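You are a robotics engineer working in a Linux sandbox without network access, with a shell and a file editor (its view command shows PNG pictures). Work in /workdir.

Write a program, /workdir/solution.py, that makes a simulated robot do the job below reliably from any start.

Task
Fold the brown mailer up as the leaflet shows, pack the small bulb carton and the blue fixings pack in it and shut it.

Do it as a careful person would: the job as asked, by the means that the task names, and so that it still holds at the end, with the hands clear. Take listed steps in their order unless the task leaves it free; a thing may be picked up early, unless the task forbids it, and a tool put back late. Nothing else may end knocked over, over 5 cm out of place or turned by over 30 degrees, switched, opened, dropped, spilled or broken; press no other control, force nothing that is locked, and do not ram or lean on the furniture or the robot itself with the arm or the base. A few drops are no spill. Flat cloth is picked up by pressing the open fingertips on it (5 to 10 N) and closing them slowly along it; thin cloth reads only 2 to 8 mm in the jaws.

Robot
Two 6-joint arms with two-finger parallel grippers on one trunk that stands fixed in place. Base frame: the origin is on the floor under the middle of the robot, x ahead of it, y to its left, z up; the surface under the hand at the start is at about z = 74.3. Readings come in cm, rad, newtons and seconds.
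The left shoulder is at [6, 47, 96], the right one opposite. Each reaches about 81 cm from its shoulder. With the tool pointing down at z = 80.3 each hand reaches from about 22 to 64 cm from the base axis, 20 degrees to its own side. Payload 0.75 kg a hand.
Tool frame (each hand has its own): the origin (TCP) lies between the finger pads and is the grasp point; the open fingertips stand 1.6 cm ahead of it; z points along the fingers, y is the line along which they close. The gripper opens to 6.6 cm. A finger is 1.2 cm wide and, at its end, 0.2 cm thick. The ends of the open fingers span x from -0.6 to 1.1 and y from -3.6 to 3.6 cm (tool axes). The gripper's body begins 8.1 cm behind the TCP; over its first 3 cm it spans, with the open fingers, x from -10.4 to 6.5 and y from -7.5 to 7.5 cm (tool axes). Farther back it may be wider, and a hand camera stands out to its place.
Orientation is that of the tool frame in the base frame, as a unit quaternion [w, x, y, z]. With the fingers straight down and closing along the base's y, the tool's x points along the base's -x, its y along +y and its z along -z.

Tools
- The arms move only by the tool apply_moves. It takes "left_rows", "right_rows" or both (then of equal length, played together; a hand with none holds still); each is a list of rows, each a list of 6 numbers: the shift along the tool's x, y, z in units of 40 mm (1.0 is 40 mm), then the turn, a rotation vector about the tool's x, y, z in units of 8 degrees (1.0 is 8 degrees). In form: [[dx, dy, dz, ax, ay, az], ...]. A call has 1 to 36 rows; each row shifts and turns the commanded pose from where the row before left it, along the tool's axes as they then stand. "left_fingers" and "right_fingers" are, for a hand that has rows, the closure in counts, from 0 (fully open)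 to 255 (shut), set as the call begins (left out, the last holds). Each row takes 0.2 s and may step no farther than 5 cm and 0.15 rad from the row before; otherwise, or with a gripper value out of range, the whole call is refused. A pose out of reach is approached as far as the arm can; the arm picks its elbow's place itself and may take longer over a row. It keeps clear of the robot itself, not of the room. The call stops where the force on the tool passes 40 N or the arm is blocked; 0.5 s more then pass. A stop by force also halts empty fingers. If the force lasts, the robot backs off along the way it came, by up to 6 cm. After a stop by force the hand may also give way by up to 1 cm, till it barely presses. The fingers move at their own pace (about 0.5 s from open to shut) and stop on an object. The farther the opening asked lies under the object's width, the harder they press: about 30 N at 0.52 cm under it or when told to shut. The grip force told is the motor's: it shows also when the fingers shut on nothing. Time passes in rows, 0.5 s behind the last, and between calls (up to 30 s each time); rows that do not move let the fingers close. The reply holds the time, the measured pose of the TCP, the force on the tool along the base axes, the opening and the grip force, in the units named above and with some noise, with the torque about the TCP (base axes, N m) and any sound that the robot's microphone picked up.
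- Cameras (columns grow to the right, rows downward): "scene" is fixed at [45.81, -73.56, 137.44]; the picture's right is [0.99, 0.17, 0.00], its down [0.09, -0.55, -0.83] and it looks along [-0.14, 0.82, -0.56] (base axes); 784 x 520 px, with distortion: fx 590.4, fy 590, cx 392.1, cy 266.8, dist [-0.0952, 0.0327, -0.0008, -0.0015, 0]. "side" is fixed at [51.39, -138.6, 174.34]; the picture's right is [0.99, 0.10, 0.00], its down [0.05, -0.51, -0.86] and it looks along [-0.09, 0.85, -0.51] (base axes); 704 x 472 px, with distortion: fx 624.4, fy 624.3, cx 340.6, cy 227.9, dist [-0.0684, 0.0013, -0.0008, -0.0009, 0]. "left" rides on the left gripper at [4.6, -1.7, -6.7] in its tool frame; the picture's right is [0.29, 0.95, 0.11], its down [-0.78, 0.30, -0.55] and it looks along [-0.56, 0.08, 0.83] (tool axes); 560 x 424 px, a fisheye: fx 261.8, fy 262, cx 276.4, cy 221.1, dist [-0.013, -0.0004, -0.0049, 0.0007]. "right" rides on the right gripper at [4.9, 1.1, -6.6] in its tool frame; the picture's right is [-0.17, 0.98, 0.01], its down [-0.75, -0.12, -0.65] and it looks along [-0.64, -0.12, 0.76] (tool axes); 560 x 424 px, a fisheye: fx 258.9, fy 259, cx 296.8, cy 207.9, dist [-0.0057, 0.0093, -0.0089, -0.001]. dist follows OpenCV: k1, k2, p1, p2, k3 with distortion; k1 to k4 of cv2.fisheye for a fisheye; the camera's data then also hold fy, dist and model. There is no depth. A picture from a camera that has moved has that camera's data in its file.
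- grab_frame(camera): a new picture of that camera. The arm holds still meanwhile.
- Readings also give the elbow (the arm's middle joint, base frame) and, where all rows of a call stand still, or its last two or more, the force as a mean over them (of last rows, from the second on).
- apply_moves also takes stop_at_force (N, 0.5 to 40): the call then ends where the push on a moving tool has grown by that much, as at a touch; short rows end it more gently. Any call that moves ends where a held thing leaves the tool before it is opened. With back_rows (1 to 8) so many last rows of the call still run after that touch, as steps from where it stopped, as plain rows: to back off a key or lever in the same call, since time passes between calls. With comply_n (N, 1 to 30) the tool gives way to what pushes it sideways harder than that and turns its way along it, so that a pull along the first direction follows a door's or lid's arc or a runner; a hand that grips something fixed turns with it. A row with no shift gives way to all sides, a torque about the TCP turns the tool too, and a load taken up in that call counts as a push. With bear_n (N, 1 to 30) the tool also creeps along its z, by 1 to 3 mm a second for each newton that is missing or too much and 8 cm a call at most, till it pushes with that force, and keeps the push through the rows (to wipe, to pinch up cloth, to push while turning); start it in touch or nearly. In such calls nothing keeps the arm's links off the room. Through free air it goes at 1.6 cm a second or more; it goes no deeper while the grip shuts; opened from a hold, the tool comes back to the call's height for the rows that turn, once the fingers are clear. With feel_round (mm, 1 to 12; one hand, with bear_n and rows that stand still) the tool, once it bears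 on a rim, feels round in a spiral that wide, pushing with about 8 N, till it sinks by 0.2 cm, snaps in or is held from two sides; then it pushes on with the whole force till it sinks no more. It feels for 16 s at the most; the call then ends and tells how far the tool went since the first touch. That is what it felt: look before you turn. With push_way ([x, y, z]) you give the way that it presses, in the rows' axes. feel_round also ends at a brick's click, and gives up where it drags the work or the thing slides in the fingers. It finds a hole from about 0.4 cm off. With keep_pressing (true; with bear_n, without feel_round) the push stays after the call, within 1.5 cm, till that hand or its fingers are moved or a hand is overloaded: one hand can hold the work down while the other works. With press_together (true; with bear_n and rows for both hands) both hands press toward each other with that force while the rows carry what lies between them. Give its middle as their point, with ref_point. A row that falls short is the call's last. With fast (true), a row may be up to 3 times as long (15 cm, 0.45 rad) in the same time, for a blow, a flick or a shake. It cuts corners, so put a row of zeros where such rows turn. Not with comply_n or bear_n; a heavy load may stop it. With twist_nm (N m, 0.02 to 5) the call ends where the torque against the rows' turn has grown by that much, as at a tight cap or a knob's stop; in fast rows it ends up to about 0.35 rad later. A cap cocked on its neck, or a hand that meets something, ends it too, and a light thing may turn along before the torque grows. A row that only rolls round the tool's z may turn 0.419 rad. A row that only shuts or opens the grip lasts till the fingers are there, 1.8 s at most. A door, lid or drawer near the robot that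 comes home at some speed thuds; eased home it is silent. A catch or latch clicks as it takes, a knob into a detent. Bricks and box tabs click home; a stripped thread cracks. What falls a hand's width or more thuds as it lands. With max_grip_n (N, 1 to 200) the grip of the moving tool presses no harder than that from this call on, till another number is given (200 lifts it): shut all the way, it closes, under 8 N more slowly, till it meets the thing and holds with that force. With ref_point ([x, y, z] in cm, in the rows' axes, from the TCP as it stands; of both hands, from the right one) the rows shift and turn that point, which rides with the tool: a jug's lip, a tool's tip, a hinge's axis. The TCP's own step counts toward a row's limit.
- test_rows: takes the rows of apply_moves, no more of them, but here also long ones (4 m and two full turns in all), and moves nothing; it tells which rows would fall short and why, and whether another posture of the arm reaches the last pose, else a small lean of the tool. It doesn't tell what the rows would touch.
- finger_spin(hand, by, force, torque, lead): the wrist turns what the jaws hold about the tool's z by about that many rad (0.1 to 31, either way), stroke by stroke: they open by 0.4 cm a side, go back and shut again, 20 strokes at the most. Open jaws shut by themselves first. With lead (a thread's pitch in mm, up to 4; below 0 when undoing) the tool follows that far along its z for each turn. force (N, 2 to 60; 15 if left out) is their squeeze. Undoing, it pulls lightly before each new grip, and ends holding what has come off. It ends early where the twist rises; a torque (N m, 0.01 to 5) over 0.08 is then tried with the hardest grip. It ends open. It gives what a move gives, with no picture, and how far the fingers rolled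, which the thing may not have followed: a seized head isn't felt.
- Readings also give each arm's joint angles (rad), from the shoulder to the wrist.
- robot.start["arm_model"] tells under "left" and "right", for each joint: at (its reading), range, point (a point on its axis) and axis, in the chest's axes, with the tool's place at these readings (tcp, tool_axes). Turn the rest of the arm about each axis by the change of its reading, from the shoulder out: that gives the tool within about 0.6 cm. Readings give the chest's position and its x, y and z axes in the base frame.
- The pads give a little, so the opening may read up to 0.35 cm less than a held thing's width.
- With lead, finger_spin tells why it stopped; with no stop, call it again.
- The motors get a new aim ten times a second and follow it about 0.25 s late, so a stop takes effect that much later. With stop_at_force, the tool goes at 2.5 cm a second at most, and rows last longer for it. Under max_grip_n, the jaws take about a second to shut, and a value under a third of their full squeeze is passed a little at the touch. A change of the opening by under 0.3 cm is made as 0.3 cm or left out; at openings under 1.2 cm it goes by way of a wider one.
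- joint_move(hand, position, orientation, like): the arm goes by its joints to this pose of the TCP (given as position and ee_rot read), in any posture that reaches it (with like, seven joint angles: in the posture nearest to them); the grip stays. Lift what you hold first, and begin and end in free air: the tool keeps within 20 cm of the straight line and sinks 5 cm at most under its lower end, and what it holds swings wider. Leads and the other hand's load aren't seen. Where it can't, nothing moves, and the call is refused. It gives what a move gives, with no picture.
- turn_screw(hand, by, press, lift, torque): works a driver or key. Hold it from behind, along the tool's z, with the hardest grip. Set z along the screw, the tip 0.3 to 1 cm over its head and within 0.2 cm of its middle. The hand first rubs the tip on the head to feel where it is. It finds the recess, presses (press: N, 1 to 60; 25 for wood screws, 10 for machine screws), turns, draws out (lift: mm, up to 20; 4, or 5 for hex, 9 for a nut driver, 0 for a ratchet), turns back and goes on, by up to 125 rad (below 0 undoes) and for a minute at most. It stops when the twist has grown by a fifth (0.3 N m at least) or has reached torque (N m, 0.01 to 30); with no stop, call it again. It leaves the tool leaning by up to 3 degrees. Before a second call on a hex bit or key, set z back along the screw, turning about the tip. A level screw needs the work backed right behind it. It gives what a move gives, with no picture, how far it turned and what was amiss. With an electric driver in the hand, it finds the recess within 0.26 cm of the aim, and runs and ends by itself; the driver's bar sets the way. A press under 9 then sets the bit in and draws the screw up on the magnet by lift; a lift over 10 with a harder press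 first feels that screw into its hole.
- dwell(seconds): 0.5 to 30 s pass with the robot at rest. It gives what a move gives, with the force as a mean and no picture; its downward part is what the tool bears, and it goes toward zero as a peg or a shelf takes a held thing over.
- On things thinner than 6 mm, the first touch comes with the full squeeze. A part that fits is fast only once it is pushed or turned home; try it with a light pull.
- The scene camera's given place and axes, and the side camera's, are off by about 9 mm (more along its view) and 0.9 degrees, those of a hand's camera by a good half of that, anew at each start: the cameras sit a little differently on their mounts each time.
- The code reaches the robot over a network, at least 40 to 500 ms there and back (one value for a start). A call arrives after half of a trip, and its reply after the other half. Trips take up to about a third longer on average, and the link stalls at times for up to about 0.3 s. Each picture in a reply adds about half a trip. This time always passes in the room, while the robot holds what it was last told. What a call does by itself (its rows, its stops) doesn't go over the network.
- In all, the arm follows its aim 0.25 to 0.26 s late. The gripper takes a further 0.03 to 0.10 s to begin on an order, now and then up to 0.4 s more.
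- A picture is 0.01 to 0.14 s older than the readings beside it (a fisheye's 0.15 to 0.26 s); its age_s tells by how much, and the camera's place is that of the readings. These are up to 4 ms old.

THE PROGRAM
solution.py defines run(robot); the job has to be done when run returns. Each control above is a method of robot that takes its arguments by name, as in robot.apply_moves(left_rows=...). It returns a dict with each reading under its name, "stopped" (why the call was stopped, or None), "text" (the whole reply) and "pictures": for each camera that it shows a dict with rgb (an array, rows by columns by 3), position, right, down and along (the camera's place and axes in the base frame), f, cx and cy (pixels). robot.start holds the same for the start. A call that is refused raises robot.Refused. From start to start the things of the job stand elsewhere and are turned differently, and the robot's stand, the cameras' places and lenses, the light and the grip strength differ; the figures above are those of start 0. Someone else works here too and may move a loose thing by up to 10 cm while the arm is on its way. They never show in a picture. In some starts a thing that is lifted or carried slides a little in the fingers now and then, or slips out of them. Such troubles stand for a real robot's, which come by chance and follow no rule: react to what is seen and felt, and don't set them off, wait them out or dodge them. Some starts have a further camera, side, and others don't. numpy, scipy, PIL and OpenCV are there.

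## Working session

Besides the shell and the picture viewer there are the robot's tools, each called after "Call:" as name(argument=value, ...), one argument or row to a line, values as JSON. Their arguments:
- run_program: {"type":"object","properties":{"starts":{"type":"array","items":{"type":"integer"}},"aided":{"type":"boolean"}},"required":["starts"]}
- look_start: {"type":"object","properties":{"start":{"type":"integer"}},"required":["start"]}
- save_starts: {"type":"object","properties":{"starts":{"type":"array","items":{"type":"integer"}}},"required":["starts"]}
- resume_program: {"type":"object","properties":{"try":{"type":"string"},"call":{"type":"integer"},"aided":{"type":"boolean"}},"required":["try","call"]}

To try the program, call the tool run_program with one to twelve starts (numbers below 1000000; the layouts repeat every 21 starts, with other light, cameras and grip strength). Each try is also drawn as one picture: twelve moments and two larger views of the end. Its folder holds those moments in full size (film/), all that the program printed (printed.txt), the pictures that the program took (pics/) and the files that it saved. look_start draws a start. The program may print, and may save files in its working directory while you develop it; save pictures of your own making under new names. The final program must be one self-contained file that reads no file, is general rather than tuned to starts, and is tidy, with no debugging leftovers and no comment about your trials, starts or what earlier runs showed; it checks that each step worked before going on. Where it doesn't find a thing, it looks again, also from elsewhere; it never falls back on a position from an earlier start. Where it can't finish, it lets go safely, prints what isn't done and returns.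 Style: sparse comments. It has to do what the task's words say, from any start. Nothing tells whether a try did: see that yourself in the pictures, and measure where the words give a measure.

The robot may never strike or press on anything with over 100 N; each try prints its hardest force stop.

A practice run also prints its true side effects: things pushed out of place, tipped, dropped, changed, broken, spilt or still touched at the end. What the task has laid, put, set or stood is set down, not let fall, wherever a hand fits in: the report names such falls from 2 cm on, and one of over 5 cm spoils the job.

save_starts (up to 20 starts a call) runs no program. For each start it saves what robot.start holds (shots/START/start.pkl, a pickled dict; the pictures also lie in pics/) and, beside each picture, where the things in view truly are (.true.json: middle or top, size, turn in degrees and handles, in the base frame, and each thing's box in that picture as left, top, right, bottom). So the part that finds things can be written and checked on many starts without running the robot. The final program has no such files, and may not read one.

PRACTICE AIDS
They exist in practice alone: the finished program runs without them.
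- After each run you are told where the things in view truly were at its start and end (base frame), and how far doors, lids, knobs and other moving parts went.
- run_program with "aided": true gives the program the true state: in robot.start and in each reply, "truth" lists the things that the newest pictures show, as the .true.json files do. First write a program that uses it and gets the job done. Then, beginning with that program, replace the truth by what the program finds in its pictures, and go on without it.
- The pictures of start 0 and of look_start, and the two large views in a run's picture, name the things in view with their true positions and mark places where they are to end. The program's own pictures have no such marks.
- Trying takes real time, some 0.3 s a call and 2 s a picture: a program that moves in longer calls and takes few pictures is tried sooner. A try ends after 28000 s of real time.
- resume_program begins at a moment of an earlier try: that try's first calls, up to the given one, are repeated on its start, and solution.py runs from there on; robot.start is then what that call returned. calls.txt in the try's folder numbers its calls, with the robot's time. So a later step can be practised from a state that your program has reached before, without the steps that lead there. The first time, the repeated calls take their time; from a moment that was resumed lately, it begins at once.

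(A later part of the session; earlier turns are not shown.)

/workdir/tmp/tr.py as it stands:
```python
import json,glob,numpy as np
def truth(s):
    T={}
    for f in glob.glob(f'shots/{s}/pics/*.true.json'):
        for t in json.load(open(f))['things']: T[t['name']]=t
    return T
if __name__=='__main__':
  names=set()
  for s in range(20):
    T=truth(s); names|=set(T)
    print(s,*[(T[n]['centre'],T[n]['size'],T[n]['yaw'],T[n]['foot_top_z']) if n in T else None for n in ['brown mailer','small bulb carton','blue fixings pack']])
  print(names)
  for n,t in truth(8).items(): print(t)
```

```bash
cd /workdir && cat src/00_base.py src/10_arm.py src/20_model.py src/40_rig.py
```

```text
"""Fold the brown mailer, pack the bulb carton and the fixings pack, and shut it.

Lengths are in cm. The mailer's frame has its origin on the table under the middle of the
base, u towards the lid, v to the left. A hand's pose is that of the point between its
fingertips. Moves are written for the right side and mirrored for the left.
"""
from collections import namedtuple
from contextlib import suppress

import cv2
import numpy as np
from scipy.ndimage import map_coordinates
from scipy.optimize import least_squares
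from scipy.spatial.distance import cdist
from scipy.spatial.transform import Rotation

X, Y, Z = np.eye(3)
SIDE = {"left": 1.0, "right": -1.0}
OTHER = {"left": "right", "right": "left"}
MIRROR = np.diag([1.0, -1.0, 1.0, 1.0])
rad, deg = np.radians, np.degrees


class Stuck(Exception):
    """A step that could not be done."""


def unit(v):
    v = np.asarray(v, float)
    return v / np.maximum(np.linalg.norm(v, axis=-1, keepdims=True), 1e-12)


def rotation(w):
    return cv2.Rodrigues(np.asarray(w, float))[0]


def turn_between(A, B):
    return Rotation.from_matrix(A[:3, :3].T @ B[:3, :3]).as_rotvec()


def pose(R=None, p=(0, 0, 0)):
    T = np.eye(4)
    if R is not None:
        T[:3, :3] = R
    T[:3, 3] = p
    return T


def shifted(T, by):
    return pose(T[:3, :3], T[:3, 3] + by)


def inv(T):
    return pose(T[:3, :3].T, -T[:3, :3].T @ T[:3, 3])


def apply(T, points):
    return np.asarray(points, float) @ T[:3, :3].T + T[:3, 3]


def about(point, axis, angle):
    R = rotation(np.asarray(axis, float) * angle)
    return pose(R, np.asarray(point, float) - R @ point)


def flat_pose(x, y, z, yaw):
    return pose(rotation(Z * yaw), (x, y, z))


def levelled(T, z):
    return flat_pose(T[0, 3], T[1, 3], z, np.arctan2(T[1, 0], T[0, 0]))


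def blend(A, B, t):
    return pose(A[:3, :3] @ rotation(t * turn_between(A, B)), (1 - t) * A[:3, 3] + t * B[:3, 3])


def axes_from(z, x):
    z = unit(z)
    x = unit(np.asarray(x, float) - np.dot(x, z) * z)
    return np.array([x, np.cross(z, x), z]).T


def tool(lean_u, lean_v, heading):
    """Axes of a tool that points down, its x at a heading, then tipped towards +u and +v."""
    h = rad(heading)
    return rotation(rad([lean_v, -lean_u, 0])) @ axes_from(-Z, (np.cos(h), np.sin(h), 0))


def sided(hand, T):
    return T if hand == "right" else MIRROR @ T @ MIRROR


def between(keys, x):
    """The rest of a table's row, interpolated over its first column."""
    first, *others = np.array(keys, float).T
    return [np.interp(x, first, column) for column in others]
# Arms

UPPER_ARM, FOREARM, CRANK = 30.59, 30.0, 0.1956
TIP = np.array([0.36, 0.0, 1.6])
WRIST_TO_TIP = TIP + 20.0 * Z
JOINT_STIFFNESS = np.array([62.0, 240.0, 250.0, 100.0, 140.0, 12.0])
WIDE = 6.6
PLATFORM = np.array([(-40, 17), (-70, 70), (79.3, 83.3)], float)
BODY = np.array([[(-3.2, 1.6), (-7.5, 7.5), (-10.5, -7.2)],
                 [(-11, -3), (-2.3, 2.3), (-13.5, -8.5)],
                 [(2, 6.6), (-1.5, 3.2), (-9.3, -6.2)],
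                 [(-3, 2.5), (-2.5, 2.5), (-23, -10)]]) - TIP[:, None]


def shoulder(hand):
    return np.array([6.0, 47.0 * SIDE[hand], 96.0])


def chain(hand, q):
    """Hand pose, joint axes and points on those axes."""
    m = -SIDE[hand]
    R0 = rotation(Z * m * q[0])
    elbow = shoulder(hand) + R0 @ rotation(Y * (q[1] + CRANK)) @ Z * UPPER_ARM
    R1 = R0 @ rotation(Y * (q[1] + q[2]))
    wrist = elbow + R1[:, 2] * FOREARM
    R2 = R1 @ rotation(Z * m * q[3])
    R = R2 @ rotation(Y * q[4]) @ rotation(Z * m * q[5])
    axes = np.array([m * Z, R0[:, 1], R0[:, 1], m * R1[:, 2], R2[:, 1], m * R[:, 2]])
    points = np.array([shoulder(hand), shoulder(hand), elbow, wrist, wrist, wrist])
    return pose(R, wrist + R @ WRIST_TO_TIP), axes, points


def joints(hand, T):
    w = apply(T, -WRIST_TO_TIP) - shoulder(hand)
    d = np.clip(np.linalg.norm(w), 5.0, UPPER_ARM + FOREARM - 1e-3)
    waist = np.arctan2(w[1], w[0])
    lean = np.arctan2(np.hypot(w[0], w[1]), w[2])
    excess = UPPER_ARM ** 2 - FOREARM ** 2
    upper = lean - np.arccos((d * d + excess) / (2 * UPPER_ARM * d)) - CRANK
    fore = lean + np.arccos((d * d - excess) / (2 * FOREARM * d))
    R = (rotation(Z * waist) @ rotation(Y * fore)).T @ T[:3, :3]
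    m = -SIDE[hand]
    return np.array([m * waist, upper, fore - upper, m * np.arctan2(R[1, 2], R[0, 2]),
                     np.arccos(np.clip(R[2, 2], -1, 1)), m * np.arctan2(R[2, 1], -R[2, 0])])


def joint_room(q):
    """Least distance in rad from a joint's end, a straight elbow or a straight wrist."""
    return min(1.15 - q[1], q[2] - 0.55, 2.75 - q[2], 2.9 - abs(q[3]), q[4] - 0.2, 2.0 - q[4],
               2.92 - abs(q[5]))


def finger_section(back):
    """Extent (x from, x to, y from, y to) of a finger, so far behind its tip."""
    return (np.interp(back, [0, 3, 6.6], [-0.5, -1.55, -3.4]),
            np.interp(back, [0, 3, 4.7, 6.6], [0.5, 1.1, 1.45, 2.0]),
            np.interp(back, [0, 3, 8.8], [0, 0.28, 1.1]),
            np.interp(back, [0, 3, 5, 6.7], [0.2, 1.45, 2.2, 2.6]))


def finger_points(opening, pitch=0.5):
    back = np.arange(0, 8.8, pitch)
    x0, x1, y0, y1 = finger_section(back)
    return np.vstack([np.c_[x, s * (opening / 2 + y), -back]
                      for s in (1, -1) for x in (x0, x1) for y in (y0, y1)])


def box_points(box):
    grid = np.stack(np.meshgrid(*[np.linspace(a, b, int((b - a) / 2) + 2) for a, b in box]), -1)
    grid = grid.reshape(-1, 3)
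    return grid[((grid == box[:, 0]) | (grid == box[:, 1])).sum(1) >= 2]


BODY_POINTS = np.vstack([box_points(box) for box in BODY])


def hand_points(hand, T, opening):
    return apply(T, np.vstack([BODY_POINTS * [1, -SIDE[hand], 1], finger_points(opening, 1.5)]))


def outside(excess):
    return np.linalg.norm(np.maximum(excess, 0), axis=-1) + np.minimum(excess.max(-1), 0)


def box_distance(points, box):
    return outside(np.maximum(box[..., 0] - points, points - box[..., 1]))


def body_distance(hand, T, points):
    local = apply(inv(T), points) * [1, -SIDE[hand], 1]
    return box_distance(local[:, None], BODY).min()


def finger_distance(T, opening, points):
    x, y, z = apply(inv(T), points).T
    y = np.abs(y) - opening / 2
    x0, x1, y0, y1 = finger_section(-z)
    return outside(np.c_[np.maximum(x0 - x, x - x1) * 0.95, np.maximum(y0 - y, (y - y1) * 0.92),
                         np.maximum(z, -z - 8.8)]).min()


class Arm:
    """One arm: its calibration, and the rows that make its soft joints follow a path."""

    def __init__(self, hand, reply):
        self.hand = hand
        self.offset = np.zeros(6)
        self.drag = np.zeros(6)
        self.trim = np.zeros(6)
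        self.read(reply)
        self.width = self.opening
        self.mount = self.palette = None
        self.resync()

    def read(self, reply):
        self.q = np.delete(np.asarray(reply[self.hand + "_joint angles"], float), 2)
        self.opening = reply[self.hand + "_opening"]
        self.felt = np.asarray(reply[self.hand + "_contact_force"], float)

    @property
    def pose(self):
        return chain(self.hand, self.q + self.offset)[0]

    def resync(self, stopped=False):
        self.goal, self.push = self.pose, np.zeros(3)
        self.sent = chain(self.hand, self.q)[0] @ pose(None, -TIP) if stopped else self.command(self.goal, self.push)

    def command(self, T, push):
        """The TCP pose to ask for so that the hand rests at T and pushes with that force."""
        q = joints(self.hand, T)
        _, axes, points = chain(self.hand, q)
        reach = 0.6 * np.sin(q[1] + 0.2) + 0.4 * np.sin(q[1] + q[2]) - 0.75
        sag = np.array([0, 17 + 28 * reach, 6, 0, 0, 0]) / 1000
        friction = np.array([2, 13 + 12 * reach, 7.5, 3, 4, 3]) / 1000
        strain = np.cross(axes, T[:3, 3] - points) @ push / 100 / JOINT_STIFFNESS
        aim = q - self.offset - sag + self.drag * friction + strain + self.trim
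        return chain(self.hand, aim)[0] @ pose(None, -TIP)

    def correct(self, most=0.02):
        """Learns from where the arm came to rest."""
        miss = joints(self.hand, self.goal) - self.offset - self.q
        self.trim = np.clip(self.trim + 0.85 * miss, -most, most)

    def row(self, T, push):
        moved = joints(self.hand, T) - joints(self.hand, self.goal)
        self.drag = np.clip(self.drag + moved / 0.005, -1, 1)
        self.goal, self.push = T, push
        aim = self.command(T, push)
        shift, turn = apply(inv(self.sent), aim[:3, 3]), turn_between(self.sent, aim)
        part = 1 / max(1.0, np.linalg.norm(shift) / 4.9, np.linalg.norm(turn) / 0.148)
        self.sent = self.sent @ pose(rotation(turn * part), shift * part)
        return [float(v) for v in np.r_[shift / 4, turn / rad(8)] * part]
# The mailer

CARD = 0.3


def blank_panels():
    """name: (parent, point on the crease, crease axis, outline), as the blank lies flat."""
    def both(half):
        return half + [(u, -v) for u, v in half[::-1]]

    notch = [(-11.15 + 0.95 * np.sin(a), 0.95 * np.cos(a)) for a in rad([0, 35, 70])]
    tuck = [(26.83, 5.4), (26.7, 6.3), (26.1, 7.2), (25, 7.6), (21.71, 7.75)]
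    ear = [(5.65, 8.99), (10.95, 8.99), (10.8, 11.3), (9.3, 13.75), (6.1, 13.75), (5.65, 13.2)]
    wing = [(11.4, 8.2), (20.85, 8.2), (19.25, 12.92), (15.85, 12.92), (13.9, 11.7), (13, 11.05),
            (12.1, 10), (11.55, 9)]
    outer = [(-5.55, 9.33), (5.55, 9.33), (5.55, 15.14), (-5.55, 15.14)]
    top = [(-5.15, 15.14), (5.15, 15.14), (5.15, 15.82), (-5.15, 15.82)]
    inner = [(-5.15, 15.82), (5.15, 15.82), (4.87, 21.25), (-4.87, 21.25)]
    panels = {
        "base": (None, None, None, both([(5.4, 9.33), (-5.4, 9.33)])),
        "front": ("base", (-5.4, 0), Y, both([(-5.4, 8.99), (-11.15, 8.99)] + notch)),
        "back": ("base", (5.4, 0), -Y, both([(11.22, 8.99), (5.4, 8.99)])),
        "lid": ("back", (11.22, 0), -Y, both([(21.71, 8.2), (11.22, 8.2)])),
        "tuck": ("lid", (21.71, 0), -Y, both(tuck)),
    }
    for side, s in SIDE.items():
        for name, parent, outline in (
                ("back ear", "back", ear), ("front ear", "front", [(-u, v) for u, v in ear[::-1]]),
                ("wing", "lid", wing), ("outer", "base", outer),
                ("top", side + " outer", top), ("inner", side + " top", inner)):
            crease = (0, s * min(v for _, v in outline))
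            panels[f"{side} {name}"] = (parent, crease, s * X, [(u, s * v) for u, v in outline][::int(s)])
    return panels


PANELS = blank_panels()
CREASES = list(PANELS)[1:]
OUTLINES = {name: np.array(panel[3], float) for name, panel in PANELS.items()}


def named(side, panel):
    return panel if panel in PANELS else f"{side} {panel}".replace("_", " ")


def fold(angles):
    """Pose of each panel in the mailer's frame, for crease angles in degrees."""
    frames = {"base": np.eye(4)}
    for name in CREASES:
        parent, point, axis, _ = PANELS[name]
        frames[name] = frames[parent] @ about([*point, CARD / 2], axis, rad(angles.get(name, 0.0)))
    return frames


def depth_in(name, point):
    return cv2.pointPolygonTest(OUTLINES[name].astype(np.float32), (float(point[0]), float(point[1])), True)


def rim(name, pitch):
    """Points along a panel's outline, and the outward directions there."""
    points, normals = [], []
    for a, b in zip(OUTLINES[name], np.roll(OUTLINES[name], -1, 0)):
        count = int(np.linalg.norm(b - a) / pitch + 0.5)
        along = unit(b - a)
        points += [[*(a + (b - a) * (k + 0.5) / count), CARD / 2] for k in range(count)]
        normals += [[along[1], -along[0], 0]] * count
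    return np.array(points), np.array(normals)


def face(name, pitch):
    low, high = OUTLINES[name].min(0), OUTLINES[name].max(0)
    us, vs = [np.linspace(a, b, int((b - a) / pitch) + 3)[1:-1] for a, b in zip(low, high)]
    return np.array([(u, v, CARD / 2) for u in us for v in vs if depth_in(name, (u, v)) > 0.2])


RIMS = {name: rim(name, 0.5) for name in PANELS}
SURFACE = {name: np.vstack([np.c_[outline, np.full(len(outline), CARD / 2)], rim(name, 0.8)[0], face(name, 1.6)])
           for name, outline in OUTLINES.items()}


def card_points(angles, skip=()):
    frames = fold(angles)
    return np.vstack([apply(frames[name], SURFACE[name]) for name in PANELS if name not in skip])
# Moving

FARTHEST = 64.0


class Rig:
    """Both arms, what is known of the mailer, and moves that keep clear of it."""

    def __init__(self, robot):
        self.robot = robot
        self.arms = {hand: Arm(hand, robot.start) for hand in SIDE}
        for hand, arm in self.arms.items():
            arm.mount = inv(arm.pose) @ Picture(robot.start["pictures"][hand]).T
            arm.sent = pose(tool(0, 0, 180), apply(arm.pose, -TIP) + 0.65 * Z)
        self.M = flat_pose(35, 0, 74.3, 0)
        self.angles = dict.fromkeys(CREASES, 0.0)
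        self.items = {}
        self.load = None
        self.clicks = 0

    def note(self, reply):
        for arm in self.arms.values():
            arm.read(reply)
        self.clicks += reply["text"].count("click")

    def wait(self, seconds):
        self.note(self.robot.dwell(seconds=float(np.clip(seconds, 0.5, 30))))

    def look(self, hand):
        arm, other = self.arms[hand], self.arms[OTHER[hand]]
        picture = Picture(self.robot.grab_frame(camera=hand)["pictures"][hand])
        picture.T, picture.q = arm.pose @ arm.mount, arm.q
        if arm.palette:
            picture.balance(arm)
        if other.push.any():
            for part in np.split(hand_points(other.hand, other.pose, other.opening), [len(BODY_POINTS)]):
                picture.hide(part)
        return picture

    def play(self, tracks, grip=None, **options):
        """Sends one row for each (pose, push) of the tracks; False if the robot cut them short harmlessly."""
        for hand, width in (grip or {}).items():
            self.arms[hand].width = width
            options[hand + "_fingers"] = int(round(255 * (1 - np.clip(width / WIDE, 0, 1))))
        for first in range(0, max(map(len, tracks.values())), 36):
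            rows = {hand + "_rows": [self.arms[hand].row(*point) for point in track[first:first + 36]]
                    for hand, track in tracks.items()}
            reply = self.robot.apply_moves(**rows, **options)
            self.note(reply)
            if reply["stopped"] or "out of reach" in reply["text"]:
                for hand, arm in self.arms.items():
                    held = arm.goal, arm.push
                    if hand in tracks or reply["stopped"]:
                        arm.resync(reply["stopped"])
                    if hand not in tracks and reply["stopped"] and held[1].any():
                        self.note(self.robot.apply_moves(**{hand + "_rows": [arm.row(*held)]}))
                if reply["stopped"] and (self.load or "left the tool" not in reply["stopped"]):
                    raise Stuck(reply["stopped"])
                return False
        return True

    def move(self, hand, path, push=(0, 0, 0), step=1.0, grip=None, **options):
        """Goes through the poses in straight lines while the push changes evenly to the one given."""
        arm = self.arms[hand]
        poses = [arm.goal]
        for T in np.reshape(path, (-1, 4, 4)):
            last = poses[-1]
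            count = int(max(np.linalg.norm(T[:3, 3] - last[:3, 3]) / step,
                            np.linalg.norm(turn_between(last, T)) / 0.1)) + 1
            poses += [blend(last, T, (k + 1) / count) for k in range(count)]
        poses += poses[-1:] * int(np.linalg.norm(np.subtract(push, arm.push)) / 4 + 2 - len(poses))
        pushes = np.linspace(arm.push, push, len(poses))
        return self.play({hand: list(zip(poses, pushes))[1:]}, None if grip is None else {hand: grip}, **options)

    def approach(self, hand, T, within=0.13):
        """Goes to T through free air, and again the same way for as long as the hand lands off it."""
        arm = self.arms[hand]
        path, origin = [T, T], arm.goal
        for _ in range(4):
            self.move(hand, path, step=0.6)
            if np.linalg.norm((arm.pose - T)[:3, 3] * (1, 1, 0.5)) < within:
                break
            arm.correct()
            path = [origin, origin, T, T]

    def sweep(self, routes, grip=None):
        """Moves hands along routes of joint angles."""
        tracks = {}
        for hand, route in routes.items():
            route = [joints(hand, self.arms[hand].goal), *route]
            tracks[hand] = []
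            for a, b in zip(route, route[1:]):
                way = [chain(hand, q)[0] for q in np.linspace(a, b, 9)]
                pace = max(max(np.linalg.norm(B[:3, 3] - A[:3, 3]) / 3, np.linalg.norm(turn_between(A, B)) / 0.13)
                           for A, B in zip(way, way[1:]))
                count = int(max(8 * pace, np.abs(b - a).max() / 0.2)) + 2
                tracks[hand] += [(chain(hand, q)[0], np.zeros(3)) for q in np.linspace(a, b, count)[1:]]
        length = max(map(len, tracks.values())) + 2
        return self.play({hand: track + track[-1:] * (length - len(track)) for hand, track in tracks.items()}, grip)

    def obstacles(self, hand):
        other = self.arms[OTHER[hand]]
        things = [apply(T, box_points(np.c_[-size, size] / 2)) for T, size in self.items.values()]
        return np.vstack([apply(self.M, card_points(self.angles)), *things,
                          hand_points(other.hand, other.pose, other.opening)])

    def clearance(self, hand, T, opening, obstacles):
        own = hand_points(hand, T, opening)
        return np.array([body_distance(hand, T, obstacles), finger_distance(T, opening, obstacles),
                         box_distance(own, PLATFORM).min(), own[:, 2].min() - self.M[2, 3],
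                         FARTHEST - own[:, 0].max()])

    def route(self, hand, T, margin=1.5):
        """A short list of joint angles that leads to T and keeps the hand clear of everything."""
        arm, obstacles = self.arms[hand], self.obstacles(hand)
        start, end = joints(hand, arm.goal), joints(hand, T)
        scale = np.array([55, 50, 35, 15, 22, 10])

        def room(q):
            return self.clearance(hand, chain(hand, q)[0], arm.opening, obstacles)

        ends = [(q, room(q)) for q in (start, end)]

        def free(a, b):
            count = int(np.linalg.norm((b - a) * scale) / 1.2) + 2
            for q in np.linspace(a, b, count)[np.argsort(np.arange(count) % 4, kind="stable")]:
                least = np.minimum(*[had - 0.15 + 0.1 * np.linalg.norm((q - e) * scale) for e, had in ends])
                if np.any(room(q) < np.minimum(least, margin)):
                    return False
            return True

        if free(start, end):
            return [end]
        random = np.random.default_rng(0)
        trees = [[[start]], [[end]]]
        for attempt in range(1500):
            tree, facing = trees[attempt % 2], trees[1 - attempt % 2]
            branch = tree[random.integers(len(tree))]
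            last = chain(hand, branch[-1])[0]
            away = random.uniform(0, 5) * Z - random.uniform(0, 5) * last[:3, 2] + random.normal(0, 2.5, 3)
            q = joints(hand, shifted(last, away))
            q[3:] += random.uniform(0, 0.6) * random.integers(2) * (facing[0][0] - q)[3:]
            if joint_room(q) < min(0, joint_room(branch[-1])) or not free(branch[-1], q):
                continue
            tree.append(branch + [q])
            nearest = min(facing, key=lambda way: np.linalg.norm((way[-1] - q) * scale) - 3 * len(way))
            if free(q, nearest[-1]):
                way = (tree[-1] + nearest[::-1])[::1 if attempt % 2 == 0 else -1]
                for k in range(len(way) - 2, 0, -1):
                    if free(way[k - 1], way[k + 1]):
                        del way[k]
                return way[1:]
        raise Stuck(f"the {hand} hand finds no clear way")

    def travel(self, hand, T, grip=None):
        arm = self.arms[hand]
        arm.trim = np.zeros(6)
        if grip is not None and abs(grip - arm.width) > 0.05:
            obstacles, here = self.obstacles(hand), arm.goal
            for _ in range(7):
                if all(finger_distance(here, w, obstacles) > 1 for w in np.linspace(arm.opening, grip, 4)):
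                    break
                here = shifted(here, -here[:3, 2])
            if here is not arm.goal:
                self.move(hand, here)
            self.move(hand, here, grip=grip)
        if not self.sweep({hand: self.route(hand, T)}):
            raise Stuck(f"the {hand} hand was stopped on its way")
        if np.linalg.norm((arm.pose - T)[:3, 3]) > 0.7:
            arm.resync()
            self.move(hand, [T, T])
```

```bash
cd /workdir && sed -n 255,385p src/50_job.py
```

```text
        self.move(hand, [held(angle)[0]] * 6, push=press, grip=0, max_grip_n=squeeze)
        angles = angle + np.r_[np.arange(0, 0.06, 0.012), np.arange(0.08, 1.5, 0.05)]
        self.move(hand, [T for T, tilt in map(held, angles) if tilt < rad(lean)], push=press)
        self.wait(3)
        stays *= arm.opening > 4
        self.move(hand, [arm.goal] * 4, grip=WIDE, max_grip_n=200)
        self.move(hand, shifted(arm.goal, -(2.5 + depth) * arm.goal[:3, 2]))
        self.observe(hand, **{panel: stays})

    def touch(self, hand, panel, point, R, opening=0.0, finger=0, gap=0.0, **angles):
        """The pose in which a finger (or both, if shut) bears on a panel's outer face, and the way it pushes."""
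        T, lead = self.frame(hand, panel, **angles), finger * opening / 2 * Y
        own = finger_points(opening, 0.2)
        own = (own[own[:, 1] * finger >= 0] - lead) @ R.T @ T[:3, :3] + (*point, 0)
        under = [name for name in PANELS if depth_in(name, point) > -0.6]
        tip = apply(T, (*point, -max(p[2] for p in own for name in under if depth_in(name, p) > 0)))
        if tip[2] < 0.25:
            tip += R[:, 2] * (0.25 - tip[2]) / R[2, 2]
        return self.at(hand, R, tip - gap * unit(T[:3, 2] * (1, 1, 0)), lead), (self.M @ sided(hand, T))[:3, 2]

    def insist(self, hand, within=0.45):
        """Makes up for the give of the arm under a load."""
        arm = self.arms[hand]
        for _ in range(3):
            if np.linalg.norm((arm.pose - arm.goal)[:3, 3]) > within:
                arm.correct(0.04)
                self.move(hand, [arm.goal] * 2, push=arm.push)

    def bend(self, hand, stroke, last=None):
        """Folds a panel with a fingertip and lets it spring back."""
        panel, opening, finger, force, seconds, keys = stroke

        def contact(angle, gap=0.0):
            u, v, *attitude = between(keys, angle)
            return self.touch(hand, panel, (u, v), tool(*attitude), opening, finger, gap, **{panel: angle})

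        first = self.angles[named(hand, panel)]
        last, seconds = (last, 0.5) if last else (keys[-1][0], seconds)
        low = contact(first)[1][2] > 0.9
        ready = contact(first, 1.9 if low else 1.0)[0]
        self.travel(hand, shifted(ready, 2 * Z if low else -3 * ready[:3, 2]), opening)
        self.approach(hand, ready, 0.15 if low else 0.4)
        self.move(hand, contact(first)[0], step=0.5)
        angles = np.linspace(first, last, int(abs(last - first) / 5) + 2)
        shares = np.interp(angles, (first, keys[-1][0]), (0.2, 1))
        self.play({hand: [(T, way * force * share) for (T, way), share in zip(map(contact, angles), shares)]})
        if seconds:
            self.insist(hand)
            self.wait(seconds)
            self.arms[hand].trim *= 0.3
            self.move(hand, [contact(*key)[0] for key in np.linspace((last, 0), (77, 0.8), 10)[1:]], step=1.5)
            self.observe(hand, **{panel: 88})

    def lift_back(self, hand):
        """Lifts the back wall and the lid half way, by an ear."""
        other = OTHER[hand]

        def fork(wall, ear, radius, past, slant, aside=0.0):
            T = self.frame(hand, "back ear", back=wall, back_ear=ear)
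            R = T[:3, :3] @ axes_from(rotation(Z * rad(slant)) @ Y, -X)
            return self.at(hand, R, apply(T, (5.4 + radius, -8.99 - past, CARD / 2 + aside)))

        self.until(hand, "back_ear", 8, self.pry, PRY_EAR, least=5)
        self.hold(other, -2.3, 10)
        self.bend(hand, EAR_UP)
        self.move(hand, fork(0, 50, 3, 2, 30, 1.4), step=0.6)
        self.move(hand, fork(0, 50, 3, 1.8, 30, 0.4), step=0.4, grip=1.3)
        self.move(hand, [fork(0, 50, 3, 1.8, 30)] * 4, grip=0)
        self.let_go(other)
        self.park(other)
        self.move(hand, [fork(wall, np.interp(wall, (15, 70, 90), (50, 10, -3)), 3, 1.8, 30) for wall in range(10, 101, 10)])
        self.move(hand, [fork(wall, 0, 3.3, 1.8, 30) for wall in range(90, 50, -8)])
        self.move(hand, [fork(56, 0, 3.3, 1.8, 30)] * 3, grip=2.2)
        self.move(hand, fork(56, 0, 3.3, 7, 30))
        self.observe(hand, back=43, back_ear=8)

    def raise_back(self, hand):
        self.until(hand, "back", 30, self.lift_back)
        self.hold(OTHER[hand], -2.3, 16)
        self.until(hand, "back", 85, self.bend, BACK, least=76)
        self.let_go(OTHER[hand])

    def raise_front(self, hand):
        self.until(hand, "front", 6.5, self.pry, PRY_FRONT, least=4.5)
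        self.hold(OTHER[hand], 2.3, 18)
        self.until(hand, "front", 80, self.bend, FRONT, least=72)

    def fold_ears(self, hand):
        for stroke in BACK_EAR, FRONT_EAR:
            self.until(hand, stroke[0], 82, self.bend, stroke, least=60)

    def clamp_front(self, hand, v=-3.8, lean=35, height=3.0, upright=88, tilt=0):
        """Takes the front wall between the fingers, sets it upright and bears down on it."""
        def fork(angle, tilt=0.0, away=0.0):
            R = self.frame(hand, "front", front=angle - tilt)[:3, :3] @ axes_from(rotation(Z * rad(lean)) @ X, -Y)
            wall = self.frame(hand, "front", front=min(angle, 90))
            return self.at(hand, R, apply(wall, (-5.4 - height - away, v - away * np.tan(rad(lean)), CARD / 2 + tilt / 30)))

        angle = self.angles["front"]
        self.travel(hand, fork(angle, tilt, 7.3 - height), 2.8)
        self.move(hand, fork(angle, tilt))
        self.move(hand, [fork(a) for a in np.linspace(angle, upright, 4)], grip=1.2)
        self.move(hand, [fork(upright)] * 4, grip=0)
        self.move(hand, fork(upright), push=-8 * Z)
        self.angles["front"] = 88

    def straighten_back(self, hand):
        if self.angles["back"] < 86:
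            self.bend(hand, BACK, last=93)

    def raise_side(self, hand):
        """Scoops the side wall up. If only its upper part comes, the ears are in its way and are folded further."""
        def under(outer, gap=0.0):
            depth, lean = between([(0, 1.2, 40), (40, 1.8, 40), (90, 2.5, 22)], outer)
            return self.touch(hand, "inner", (0, depth - 21.25), tool(0, lean, 180), 3.5, -1, gap,
                              outer=outer, inner=self.angles[hand + " inner"] + min(outer / 3, 10))[0]

        first = self.angles[hand + " outer"]
        self.travel(hand, shifted(under(first, 1.7), 2 * Z), 3.5)
        self.approach(hand, under(first, 1.7), 0.15)
        self.move(hand, under(first), step=0.5)
        self.move(hand, [under(outer) for outer in np.linspace(first, 90, 18)], step=1.5)
        self.move(hand, [under(*key) for key in np.linspace((85, 0), (48, 1.5), 6)], step=2)
        self.observe(hand, outer=40, top=1, inner=13)
        if self.angles[hand + " outer"] < 15 < self.angles[hand + " top"]:
            for stroke in BACK_EAR, FRONT_EAR:
                self.bend(hand, stroke)

    def roll_over(self, hand, clicks):
        """Rolls the inner wall over the ears and down into the box."""
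        def onto(outer, top, inner, radius, lean, gap=0.0):
```

```bash
cd /workdir && cat src/35_track.py dev/h.py dev/full dev/mk dev/o dev/tr.py; ls runs | tail -5; ls runs/*56*
```

```text
# Following the mailer as it is folded

def panel_map():
    """The number of the panel at each square mm of the blank."""
    numbers = np.full((600, 600), -1, np.int32)
    for k, outline in enumerate(OUTLINES.values()):
        cv2.fillPoly(numbers, [np.round(10 * outline[:, ::-1] + 300).astype(np.int32)], k)
    return numbers


PANEL_AT = panel_map()
RIM, RIM_OUT = map(np.vstack, zip(*RIMS.values()))
RIM_PANEL = np.repeat(np.arange(len(PANELS)), [len(points) for points, _ in RIMS.values()])


def stance(M, x):
    """Poses of all panels for a state: a turn and a shift away from M, and the crease angles."""
    return nudged(M, x[:6]) @ np.array(list(fold(dict(zip(CREASES, x[6:]))).values()))


def carried(frames, points):
    return np.einsum("nij,nj->ni", frames[:, :3, :3], points) + frames[:, :3, 3]


def depths(picture, frames, px):
    """How far the nearest panel is at each pixel."""
    rays, nearest = picture.rays(px), np.full(len(px), np.inf)
    for k, T in enumerate(frames):
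        eye, ways = apply(inv(T), picture.T[:3, 3]), rays @ T[:3, :3]
        far = (CARD / 2 - eye[2]) / (ways[:, 2] + 1e-9)
        u, v = np.clip(10 * (eye + far[:, None] * ways)[:, :2] + 300.5, 0, 599).astype(int).T
        nearest = np.where((far > 0) & (PANEL_AT[u, v] == k), np.minimum(nearest, far), nearest)
    return nearest


def contour(picture, frames):
    """The rim as the camera sees it: points, pixels, outward normals, and the free depth behind (0 if hidden)."""
    own = frames[RIM_PANEL]
    eye = np.array([apply(inv(T), picture.T[:3, 3]) for T in frames])[RIM_PANEL] - RIM
    points = RIM - np.outer(np.sign(eye[:, 2] * (eye * RIM_OUT).sum(1)), CARD / 2 * Z)
    middle, px, ahead = [picture.project(carried(own, p)) for p in (RIM, points, points + 0.05 * np.cross(Z, RIM_OUT))]
    normals = unit((ahead - px)[:, ::-1] * (-1, 1)) * np.sign(eye[:, 2:])
    far = np.linalg.norm(eye, axis=1)
    seen = (depths(picture, frames, middle) > far - 0.5) & (sample(~picture.blind * 1.0, px) > 0.9)
    behind = np.minimum(depths(picture, frames, px + normals), depths(picture, frames, px + 5 * normals)) - far
    return points, px, normals, np.where(seen, behind, 0)


def card_borders(picture, px, normals, reach):
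    """Where the brown ends along each normal."""
    steps = np.arange(-reach - 4, reach + 4.1, 0.5)
    lines = px[:, None] + normals[:, None] * steps[:, None]
    brown, clear = sample(picture.brown, lines), sample(~picture.blind * 1.0, lines) > 0.9
    ok = (brown[:, 2:-14] > 0.15) & (brown[:, 14:-2] < 0) & clear[:, :-16] & clear[:, 16:]
    score = (brown[:, 5:-11] - brown[:, 11:-5]) * ok * (1 - 0.6 * np.abs(steps[8:-8]) / reach)
    return best_steps(lines, normals, brown, score, 0.12)


def overlap(pictures, frames):
    """Brown less other pixels that the panels cover, in pictures a third of the size."""
    points, total = carried(frames[RIM_PANEL[::2]], RIM[::2]), 0.0
    for picture, brown in pictures:
        mask = np.zeros(brown.shape, np.uint8)
        px = np.round((picture.project(points) - 1) * 16 / 3).astype(np.int32)
        for k in range(len(PANELS)):
            cv2.fillPoly(mask, [px[RIM_PANEL[::2] == k]], 1, shift=4)
        total += np.vdot(mask, brown)
    return total


def rough_state(pictures, M, x, steps):
    """Climbs from a state to the one nearby whose panels cover the brown best."""
    small = [(p, cv2.resize(np.clip(2 * p.brown - 0.3, -1, 1) * ~p.blind, None, fx=1 / 3, fy=1 / 3,
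                            interpolation=cv2.INTER_AREA)) for p in pictures]
    best = overlap(small, stance(M, x))
    for scale in 4, 2, 1, 0.5:
        for _ in range(6):
            before = best
            for step in np.diag(scale * steps)[steps > 0]:
                for trial in x + step, x - step:
                    score = overlap(small, stance(M, trial))
                    if score > best + 12:
                        best, x = score, trial
            if best == before:
                break
    return x


def fine_state(pictures, M, start, spread):
    """Lays the model's outline on the borders of the brown; also gives the share of it that was found."""
    x = start
    for reach in 20, 12, 8, 6, 4:
        frames = stance(M, x)
        trials = [stance(M, x + step) for step in np.diag(0.01 * spread)]
        slopes, gaps, count = [], [], 1
        for picture, own in zip(pictures, np.eye(len(pictures))):
            points, px, normals, behind = contour(picture, frames)
            free = np.flatnonzero(np.isinf(behind))
            found, _, ok = card_borders(picture, px[free], normals[free], reach)
            k, count = free[ok], count + len(free)
            moved = picture.project(np.array([carried(T[RIM_PANEL[k]], points[k]) for T in trials]))
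            camera_error = np.kron(own, np.c_[0.7 * normals[k], np.full(len(k), 0.5)])
            slopes.append(np.c_[100 * ((moved - px[k]) * normals[k]).sum(2).T, camera_error])
            gaps.append(((found[ok] - px[k]) * normals[k]).sum(1))
        slopes, gaps = np.vstack(slopes), np.concatenate(gaps)
        change, prior = np.zeros(slopes.shape[1]), np.r_[(start - x) / spread, np.zeros(3 * len(pictures))]
        for scale in np.array([1, 0.5, 0.25, 0.25]) * reach:
            weighted = slopes.T * 0.2 / (1 + ((gaps - slopes @ change) / scale) ** 2)
            change = np.linalg.solve(weighted @ slopes + np.eye(len(change)), weighted @ gaps + prior)
        x = x + change[:len(x)] * spread
    return np.sum(np.abs(gaps - slopes @ change) < 2) / count, x


def ear_angle(pictures, M, x, name):
    """A folded ear has only card behind it, so it is found by the change of brightness at its rim."""
    def contrast(angle):
        frames, total = stance(M, np.r_[x[:5 + number], angle, x[6 + number:]]), 0.0
        for picture in pictures:
            _, px, normals, behind = contour(picture, frames)
            k = (RIM_PANEL == number) & (behind > 0.3) & (abs(RIM[:, 1]) > 9.3)
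            out, within = [sample(picture.light, px[k] + by * normals[k]) + 1 for by in (1.5, -1.5)]
            total += (np.minimum(abs(np.log(out / within)), 0.15) - 0.03).sum() / np.sqrt(k.sum() + 5)
        return total

    number = list(PANELS).index(name)
    return max(range(44, 116, 2), key=contrast) - 1.0


def follow(pictures, M, angles, expected):
    """Share of the outline found, pose and crease angles, after a step that should have changed some of these."""
    changed = np.array([name in expected for name in CREASES])
    loose = [6 if "ear" in name and angles[name] < 30 else 2 for name in CREASES]
    spread = np.r_[0.005, 0.005, 0.2, 3, 3, 0.07, np.where(changed, 15, loose)]
    steps = np.r_[0, 0, 0.05, 0.8, 0.8, 0, 6.0 * changed]
    hoped, old = [np.r_[np.zeros(6), [state[name] for name in CREASES]] for state in ({**angles, **expected}, angles)]
    starts = [hoped] + [rough_state(pictures, M, x, steps) for x in [hoped, old][:1 + changed.any()]]
    fits = [fine_state(pictures, M, x, spread) for x in starts]
    share, x = max(fits, key=lambda fit: fit[0] + 0.015 * (fit is fits[0]))
    found = dict(zip(CREASES, x[6:]))
    found.update({name: ear_angle(pictures, M, x, name) for name in expected if "ear" in name and found[name] > 50})
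    return share, levelled(nudged(M, x[:6]), M[2, 3]), found
"""Dev harness: logging robot, truth, marks for resume, dry run."""
import sys,os,pickle,copy,contextlib,glob,time,traceback
sys.path.insert(0,'/workdir/dev')
import util as U
import lib
from lib import *
np.set_printoptions(precision=2,suppress=True,linewidth=200)
NAME={'':'base','front wall':'front','back wall':'back','lid':'lid','tuck flap':'tuck'}
SHORT={'front':'F','back':'B','lid':'L','tuck':'T'}
for s in SIDE:
    for a,b,c in (('front ear','front ear','fe'),('back ear','back ear','be'),('outer wall','outer','o'),('wall top','top','t'),('inner wall','inner','i'),('lid wing','wing','w')):
        NAME[s+' '+a]=s+' '+b; SHORT[s+' '+b]=s[0]+c
def yaw(M): return np.arctan2(M[1,0],M[0,0])
class Spy:
    def __init__(s,robot):
        s.r=robot; s.start=robot.start if {'left','right'}<=set(robot.start.get('pictures',{})) else {**robot.start,'pictures':U.start(0)['pictures']}; s.Refused=robot.Refused; s.n=0; s.log=[]; s.ang=dict.fromkeys(CREASES,0.); s.Mt=None; s.G=np.eye(4); s.T={}; s.marks={}; s.tag=''; s.said={}; s.t=0; s.tilt=0; s.verbose=None; s.take(robot.start); s.rig=None
    def take(s,r):
        s.t=r.get('time',s.t); fresh={t['name']:t for t in r.get('truth',[])}; s.T.update(fresh)
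        s.fresh={NAME[n[13:]]:t for n,t in fresh.items() if n.startswith('brown mailer') and n[13:] in NAME}
        for n,t in s.fresh.items():
            if 'now' in t: s.ang[n]=t['now']
        F=fold(s.ang); A=[];B=[]
        def known(n): return n=='base' or n in s.fresh and known(PANELS[n][0])
        for k,n in NAME.items():
            if n in s.fresh and known(n): A.append(apply(F[n],[*U.CEN[k],.15])); B.append(s.fresh[n]['centre'])
        if len(A)>2:
            A=np.array(A);B=np.array(B);a=A-A.mean(0);b=B-B.mean(0)
            R=rotation(Z*np.arctan2((a[:,0]*b[:,1]-a[:,1]*b[:,0]).sum(),(a*b)[:,:2].sum())); s.Mt=pose(R,B.mean(0)-R@A.mean(0))
        if 'base' in s.fresh: s.tilt=s.fresh['base'].get('tilt',0)
    def __getattr__(s,name):
        if name.startswith('__'): raise AttributeError
        def call(**k):
            r=getattr(s.r,name)(**k); s.n+=1; s.take(r)
            e=dict(where=[f.name for f in traceback.extract_stack() if f.filename.endswith('lib.py') and f.name not in('run','until','move','play','sweep','look','<lambda>')],kind=name,n=s.n,tag=s.tag,ang=dict(s.ang),fresh=set(s.fresh),Mt=s.Mt,G=s.G,tilt=s.tilt,state=s.state(),items={k:v for k,v in s.T.items() if k in('small bulb carton','blue fixings pack')})
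            if name=='grab_frame': e.update(cam=k['camera'],pic=r['pictures'][k['camera']],kind='pic',M=s.Mt,truth={},before=s.before,expect=s.expect)
            else:
                e.update(text=r['text'])
                extra=[l for l in r['text'].split('\n') if not l.startswith(('time','left_','right_','chest','left joints','right joints','stop'))]
                if extra or r.get('stopped'): print('!',s.n,e['where'][-1:],(r.get('stopped') or '').split(': ')[-1].split(';')[0].split(' (the')[0].replace('the held thing left the tool','left').replace('the force on the tool passed its limit at','FORCE'),*[x.replace('out of reach, approached as far as the arm can','OOR').replace('heard: ','') for x in extra])
            s.log.append(e)
            if s.verbose and name!='grab_frame': s.rig.note(r); s.say(name[:2],s.verbose)
            return r
        return call
    def state(s): return copy.deepcopy({k:v for k,v in vars(s.rig).items() if k not in ('robot','heard','room') and not callable(v)},{id(a.palette):a.palette for a in s.rig.arms.values()})
    def mark(s,name,quiet=False):
        s.marks[name]=dict(rig=s.state(),spy=copy.deepcopy({k:getattr(s,k) for k in ('n','ang','Mt','G','T')}))
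        if not quiet: print(f'== {name} call {s.n} t{s.t:.0f}')
    def restore(s,run,name):
        m=pickle.load(open(U.rundir(run)+'/marks.pkl','rb'))[name]; vars(s.rig).update(m['rig']); vars(s).update(m['spy'])
        for a in s.rig.arms.values(): vars(a).setdefault('trim',np.zeros(6))
    def gauge(s):
        if s.Mt is not None: s.G=s.rig.M@inv(s.Mt)
    def sync(s):
        if isinstance(s.r,Fake): return
        z=s.rig.M[2,3]; s.rig.M=s.G@s.Mt; s.rig.M[2,3]=z; s.rig.angles.update(s.ang)
    def pic(s,cam,tag=''):
        s.tag=tag; s.grab_frame(camera=cam); s.tag=''
    def say(s,tag,h=None):
        f=lambda v,k=1:','.join(f'{round(x,k)+0:.{k}f}' for x in v); t=f'{s.n} {tag}'
        if h: a=s.rig.arms[h]; t+=f" {h[0]} {f(apply(inv(s.rig.M),a.pose[:3,3]))} lag {f(10*(a.pose[:3,3]-a.goal[:3,3]),0)} F {f(a.felt,0)} g{a.opening:.2f}"
        if s.Mt is not None:
            D=inv(s.rig.M)@s.G@s.Mt; v=np.r_[D[:3,3],deg(yaw(D))/5]
            if np.abs(v-s.said.get('M',0)).max()>.12 or s.tilt: t+=f' dM {f(D[:3,3])},{deg(yaw(D)):.1f}'+(f' tilt{s.tilt}' if s.tilt else ''); s.said['M']=v
            for n in CREASES:
                if abs(s.ang[n]-s.said.get(n,0))>1: t+=f' {SHORT[n]}={s.ang[n]:.0f}'; s.said[n]=s.ang[n]
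        print(t)
    def steps(s,hand,track,n,cams=(),tag='',**k):
        for i in range(0,len(track),n):
            ok=s.rig.play({hand:track[i:i+n]},**k)
            for c in cams: s.pic(c,f'{tag}{i+n}')
            s.say(f'{tag}{i+n}',hand)
            if not ok: raise Stuck('stopped')
class Fake:
    Refused=ZeroDivisionError
    def __init__(s,S): s.start=U.start(S); s.start['truth']=list(U.truth(S).values()); s.t=0; s.env=[]
    def sync(s): pass
    def reply(s):
        r=dict(text='time',stopped=None,time=s.t)
        for h,a in s.spy.rig.arms.items(): r.update({h+'_joint angles':np.insert(joints(h,a.goal)-a.offset,2,0),h+'_opening':a.width or {'pry':5,'pick':3.7}.get(next((f.name for f in traceback.extract_stack()[::-1] if f.name in('pry','pick')),0),0),h+'_contact_force':[0,0,0]})
        return r
    def grab_frame(s,camera): return dict(pictures={camera:s.start['pictures'].get(camera,s.start['pictures']['scene'])})
    def dwell(s,seconds): s.t+=seconds; return s.reply()
    def apply_moves(s,**k):
        s.t+=.7+.2*len(k.get('left_rows') or k['right_rows']); rig=s.spy.rig; W={}
        for h,Ts in s.rows.items():
            a=rig.arms[h]; o=rig.arms[OTHER[h]]
            for T in Ts:
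                P=hand_points(h,T,a.width); s.env.append((s.spy.n,P,rig.M.copy(),h,[f.name for f in traceback.extract_stack() if f.filename.endswith('lib.py') and f.name not in('until','move','play','fold_box','shut_box')])); O=hand_points(o.hand,o.goal,o.width)
                for key,v,lim in (('joint',joint_room(joints(h,T)),0),('plat',box_distance(P,PLATFORM).min(),1),('table',apply(T,BODY_POINTS*[1,-SIDE[h],1])[:,2].min()-rig.M[2,3],1),('hands',min(body_distance(h,T,O),body_distance(o.hand,o.goal,P),finger_distance(T,a.width,O)) if len(s.rows)==1 else 9,1.4)):
                    if v<min(lim,W.get(h[0]+key,9)): W[h[0]+key]=round(float(v),2)
        s.rows={}
        if W: print(f'   warn {s.spy.n+1}: {W}',[f.name for f in traceback.extract_stack() if f.filename.endswith('lib.py')][-5:-1])
        return s.reply()
def launch(robot,main=None):
    spy=Spy(robot); rig=spy.rig=lib.Job(spy); spy.dry=isinstance(robot,Fake); seen,own=rig.observe,rig.spot; said={}
    def observe(hand,**expect):
        tag=sys._getframe(1).f_code.co_name; spy.before=dict(rig.angles); spy.expect={named(hand,k):v for k,v in expect.items()}; M0=rig.M
        spy.obs+=1; spy.tag=f'{spy.obs}:{tag}'; spy.shares=[]; n0=len(spy.log)
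        try: seen(hand,**expect)
        finally: spy.tag=''
        if spy.dry: return
        fresh=set().union(*[e['fresh'] for e in spy.log[n0:]]); t=f'{spy.n} {tag}'; v=lambda D:f'{D[0,3]:.1f},{D[1,3]:.1f},{deg(yaw(D)):.0f}'
        if len(spy.shares)>1 or spy.shares[0]<80: t+=f' share{spy.shares}'
        D=inv(M0)@rig.M
        if np.abs(D[:2,3]).max()>1.2 or abs(yaw(D))>.08: t+=' moved '+v(D)
        if spy.Mt is not None:
            D=inv(spy.G@spy.Mt)@rig.M
            if np.abs(D[:2,3]).max()>.35 or abs(yaw(D))>.02: t+=' ERR '+v(D)
        for n in CREASES:
            off=n in fresh and abs(rig.angles[n]-spy.ang[n]-said.get(n,0))>5
            if off: said[n]=rig.angles[n]-spy.ang[n]; off=abs(said[n])>5
            if off or n in list(spy.expect)[:1]: t+=f' {SHORT[n]}{rig.angles[n]:.0f}'+(f'/{spy.ang[n]:.0f}' if n in fresh and abs(rig.angles[n]-spy.ang[n])>2 else '')
        print(t); spy.mark(tag+str(spy.n),True)
    def follow(pictures,M,angles,expected,real=lib.follow):
        r=(1,M,{**angles,**expected}) if spy.dry else real(pictures,M,angles,expected); spy.shares.append(round(100*r[0])); return r
    def calibrate(*a,real=lib.calibrate):
        M,good=(spy.Mt,True) if spy.dry else real(*a)
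        if spy.Mt is not None: spy.G=M@inv(spy.Mt)
        print('cal',good,spy.G[:3,3].round(1)); return M,good
    def spot(name,pics=()):
        t=spy.T.get(name); T=t and spy.G@flat_pose(*t['centre'],rad(t['yaw']))
        if spy.dry: rig.items.setdefault(name,(T,np.array(t['size']))); return True
        ok=own(name,pics); e=(rig.items[name][0]-T)[:3,3] if t and ok else np.zeros(3)
        print(spy.n,name[-4:]+(','.join(f'{x:.0f}' for x in T[:2,3]) if t else ''),*(['err',e.round(1)] if np.abs(e).max()>.45 else [] if ok else ['MISSED'])); return ok
    spy.obs=0; spy.before={}; spy.expect={}; rig.spot=spot; rig.observe=observe; lib.follow=follow; lib.calibrate=calibrate
    if main is None: lib.Job=lambda r:rig; main=lambda j,s:lib.run(s)
    if spy.dry:
        lib.find_blank=lambda *a:spy.Mt; lib.table_room=lambda *a:np.full(GROUND.shape[:2],9.)
        robot.spy=spy; robot.rows={}; row=Arm.row
        def spyrow(a,T,p): robot.rows.setdefault(a.hand,[]).append(T); return row(a,T,p)
        Arm.row=spyrow; main(rig,spy); print('calls',spy.n,'time',round(robot.t)); return
    with open('out.txt','w',buffering=1) as f, contextlib.redirect_stdout(f):
        try: main(rig,spy)
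        except Exception: print(traceback.format_exc()[-700:])
        finally: pickle.dump(spy.log,open('log.pkl','wb')); pickle.dump(spy.marks,open('marks.pkl','wb'))
def report(j,hand,T,ang,width,tag=''):
    q=joints(hand,T); F=fold(ang); o=j.arms[OTHER[hand]]; P=hand_points(hand,T,width); O=hand_points(o.hand,o.goal,o.width)
    C={n:apply(j.M@F[n],SURFACE[n]) for n in PANELS}
    b=min((body_distance(hand,T,c),n) for n,c in C.items())
    fp=apply(T,finger_points(width,.25)); f=[]
    for n,c in C.items():
        l=apply(inv(j.M@F[n]),fp); d=finger_distance(T,width,c)
        for p in l[np.abs(l[:,2]-.15)<d]:
            if depth_in(n,p)>0: d=min(d,abs(p[2]-.15))
        f.append((d-.15,n))
    hands=min(body_distance(hand,T,O),body_distance(o.hand,o.goal,P),finger_distance(T,width,O),finger_distance(o.goal,o.width,P))
    print(f"{tag} q345 {q[3]:.1f} {q[4]:.2f} {q[5]:.1f} room {joint_room(q):.2f} hands {hands:.1f} plat {box_distance(P,PLATFORM).min():.1f} tab {apply(T,BODY_POINTS*[1,-SIDE[hand],1])[:,2].min()-j.M[2,3]:.1f}/{fp[:,2].min()-j.M[2,3]:.1f} xmax {P[:,0].max():.0f} body {SHORT.get(b[1],'b')} {b[0]:.1f} fing",' '.join(f"{SHORT.get(n,'b')} {d:.1f}" for d,n in sorted(f) if d<.8))
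def check(j,hand,crease,lead,keys,width=WIDE):
    for k in keys:
        T=j.stroke(hand,crease,lead,[(0,*k[1:])])[0][0]; report(j,hand,T,{**j.angles,crease.format(hand):k[1]},width,str(k[1]))
def picture(e):
    arm=e['state']['arms'][e['cam']]; p=Picture(e['pic']); p.T,p.q=arm.pose@arm.mount,arm.q
    if arm.palette: p.balance(arm)
    return p
#!/bin/bash
echo "import sys; sys.path.insert(0,'/workdir/dev')
from h import launch
def run(robot): launch(robot)" > /workdir/solution.py
/workdir/dev/dry $1
#!/bin/bash
{ echo "import sys; sys.path.insert(0,'/workdir/dev')
from h import *
def run(robot): launch(robot,main)"; cat; } > /workdir/solution.py
/workdir/dev/dry $1
#!/bin/bash
cd /workdir
n=${RUN:-$(ls runs | tail -1 | cut -d_ -f1)}
for d in runs/${n}_start${S:-*}; do echo "== $d"; sed -n "/${1:-.}/,\$p" $d/out.txt | grep -v '^ \+\(~\|try\|raise\|\^\)\|^Traceback' | tr -s ' ' | tr -d "'" | cut -c1-200 | ${F:-cat} | paste -sd'|'; done
from h import *
import sys
run,hand,a,b=sys.argv[1],sys.argv[2],int(sys.argv[3]),int(sys.argv[4])
for e in U.load(run):
    if a<=e['n']<=b:
        st=e['state']; arm=st['arms'][hand]
        if 'text' in e:
            import re
            m=re.search(hand+r'.joint[a-z ]*: *\[([^\]]*)\]',e['text']); arm.q=np.delete(np.array(eval(m.group(1))),2)
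            arm.opening=float(re.search(hand+r'_opening: *([-0-9.]+)',e['text']).group(1))
        B=inv(st['M']); f=lambda T:[apply(B@T,(0,s*arm.opening/2,0)) for s in (1,-1)]
        D=B@e['G']@e['Mt']; print(e['n'],e['kind'][:4],'dM',D[:2,3],round(deg(yaw(D))),*f(arm.pose),'goal',f(arm.goal)[0],{SHORT[k]:round(v) for k,v in e['ang'].items() if k in e['fresh'] and abs(v)>3})
054_start0
056_start1
056_start11
056_start13
056_start5
runs/056_start1:
calls.txt
film
film.png
log.pkl
marks.pkl
out.txt
pics
printed.txt
solution.py

runs/056_start11:
calls.txt
film
film.png
log.pkl
marks.pkl
out.txt
pics
printed.txt
solution.py

runs/056_start13:
calls.txt
film
film.png
log.pkl
marks.pkl
out.txt
pics
printed.txt
solution.py

runs/056_start5:
calls.txt
film
film.png
log.pkl
marks.pkl
out.txt
pics
printed.txt
solution.py
```

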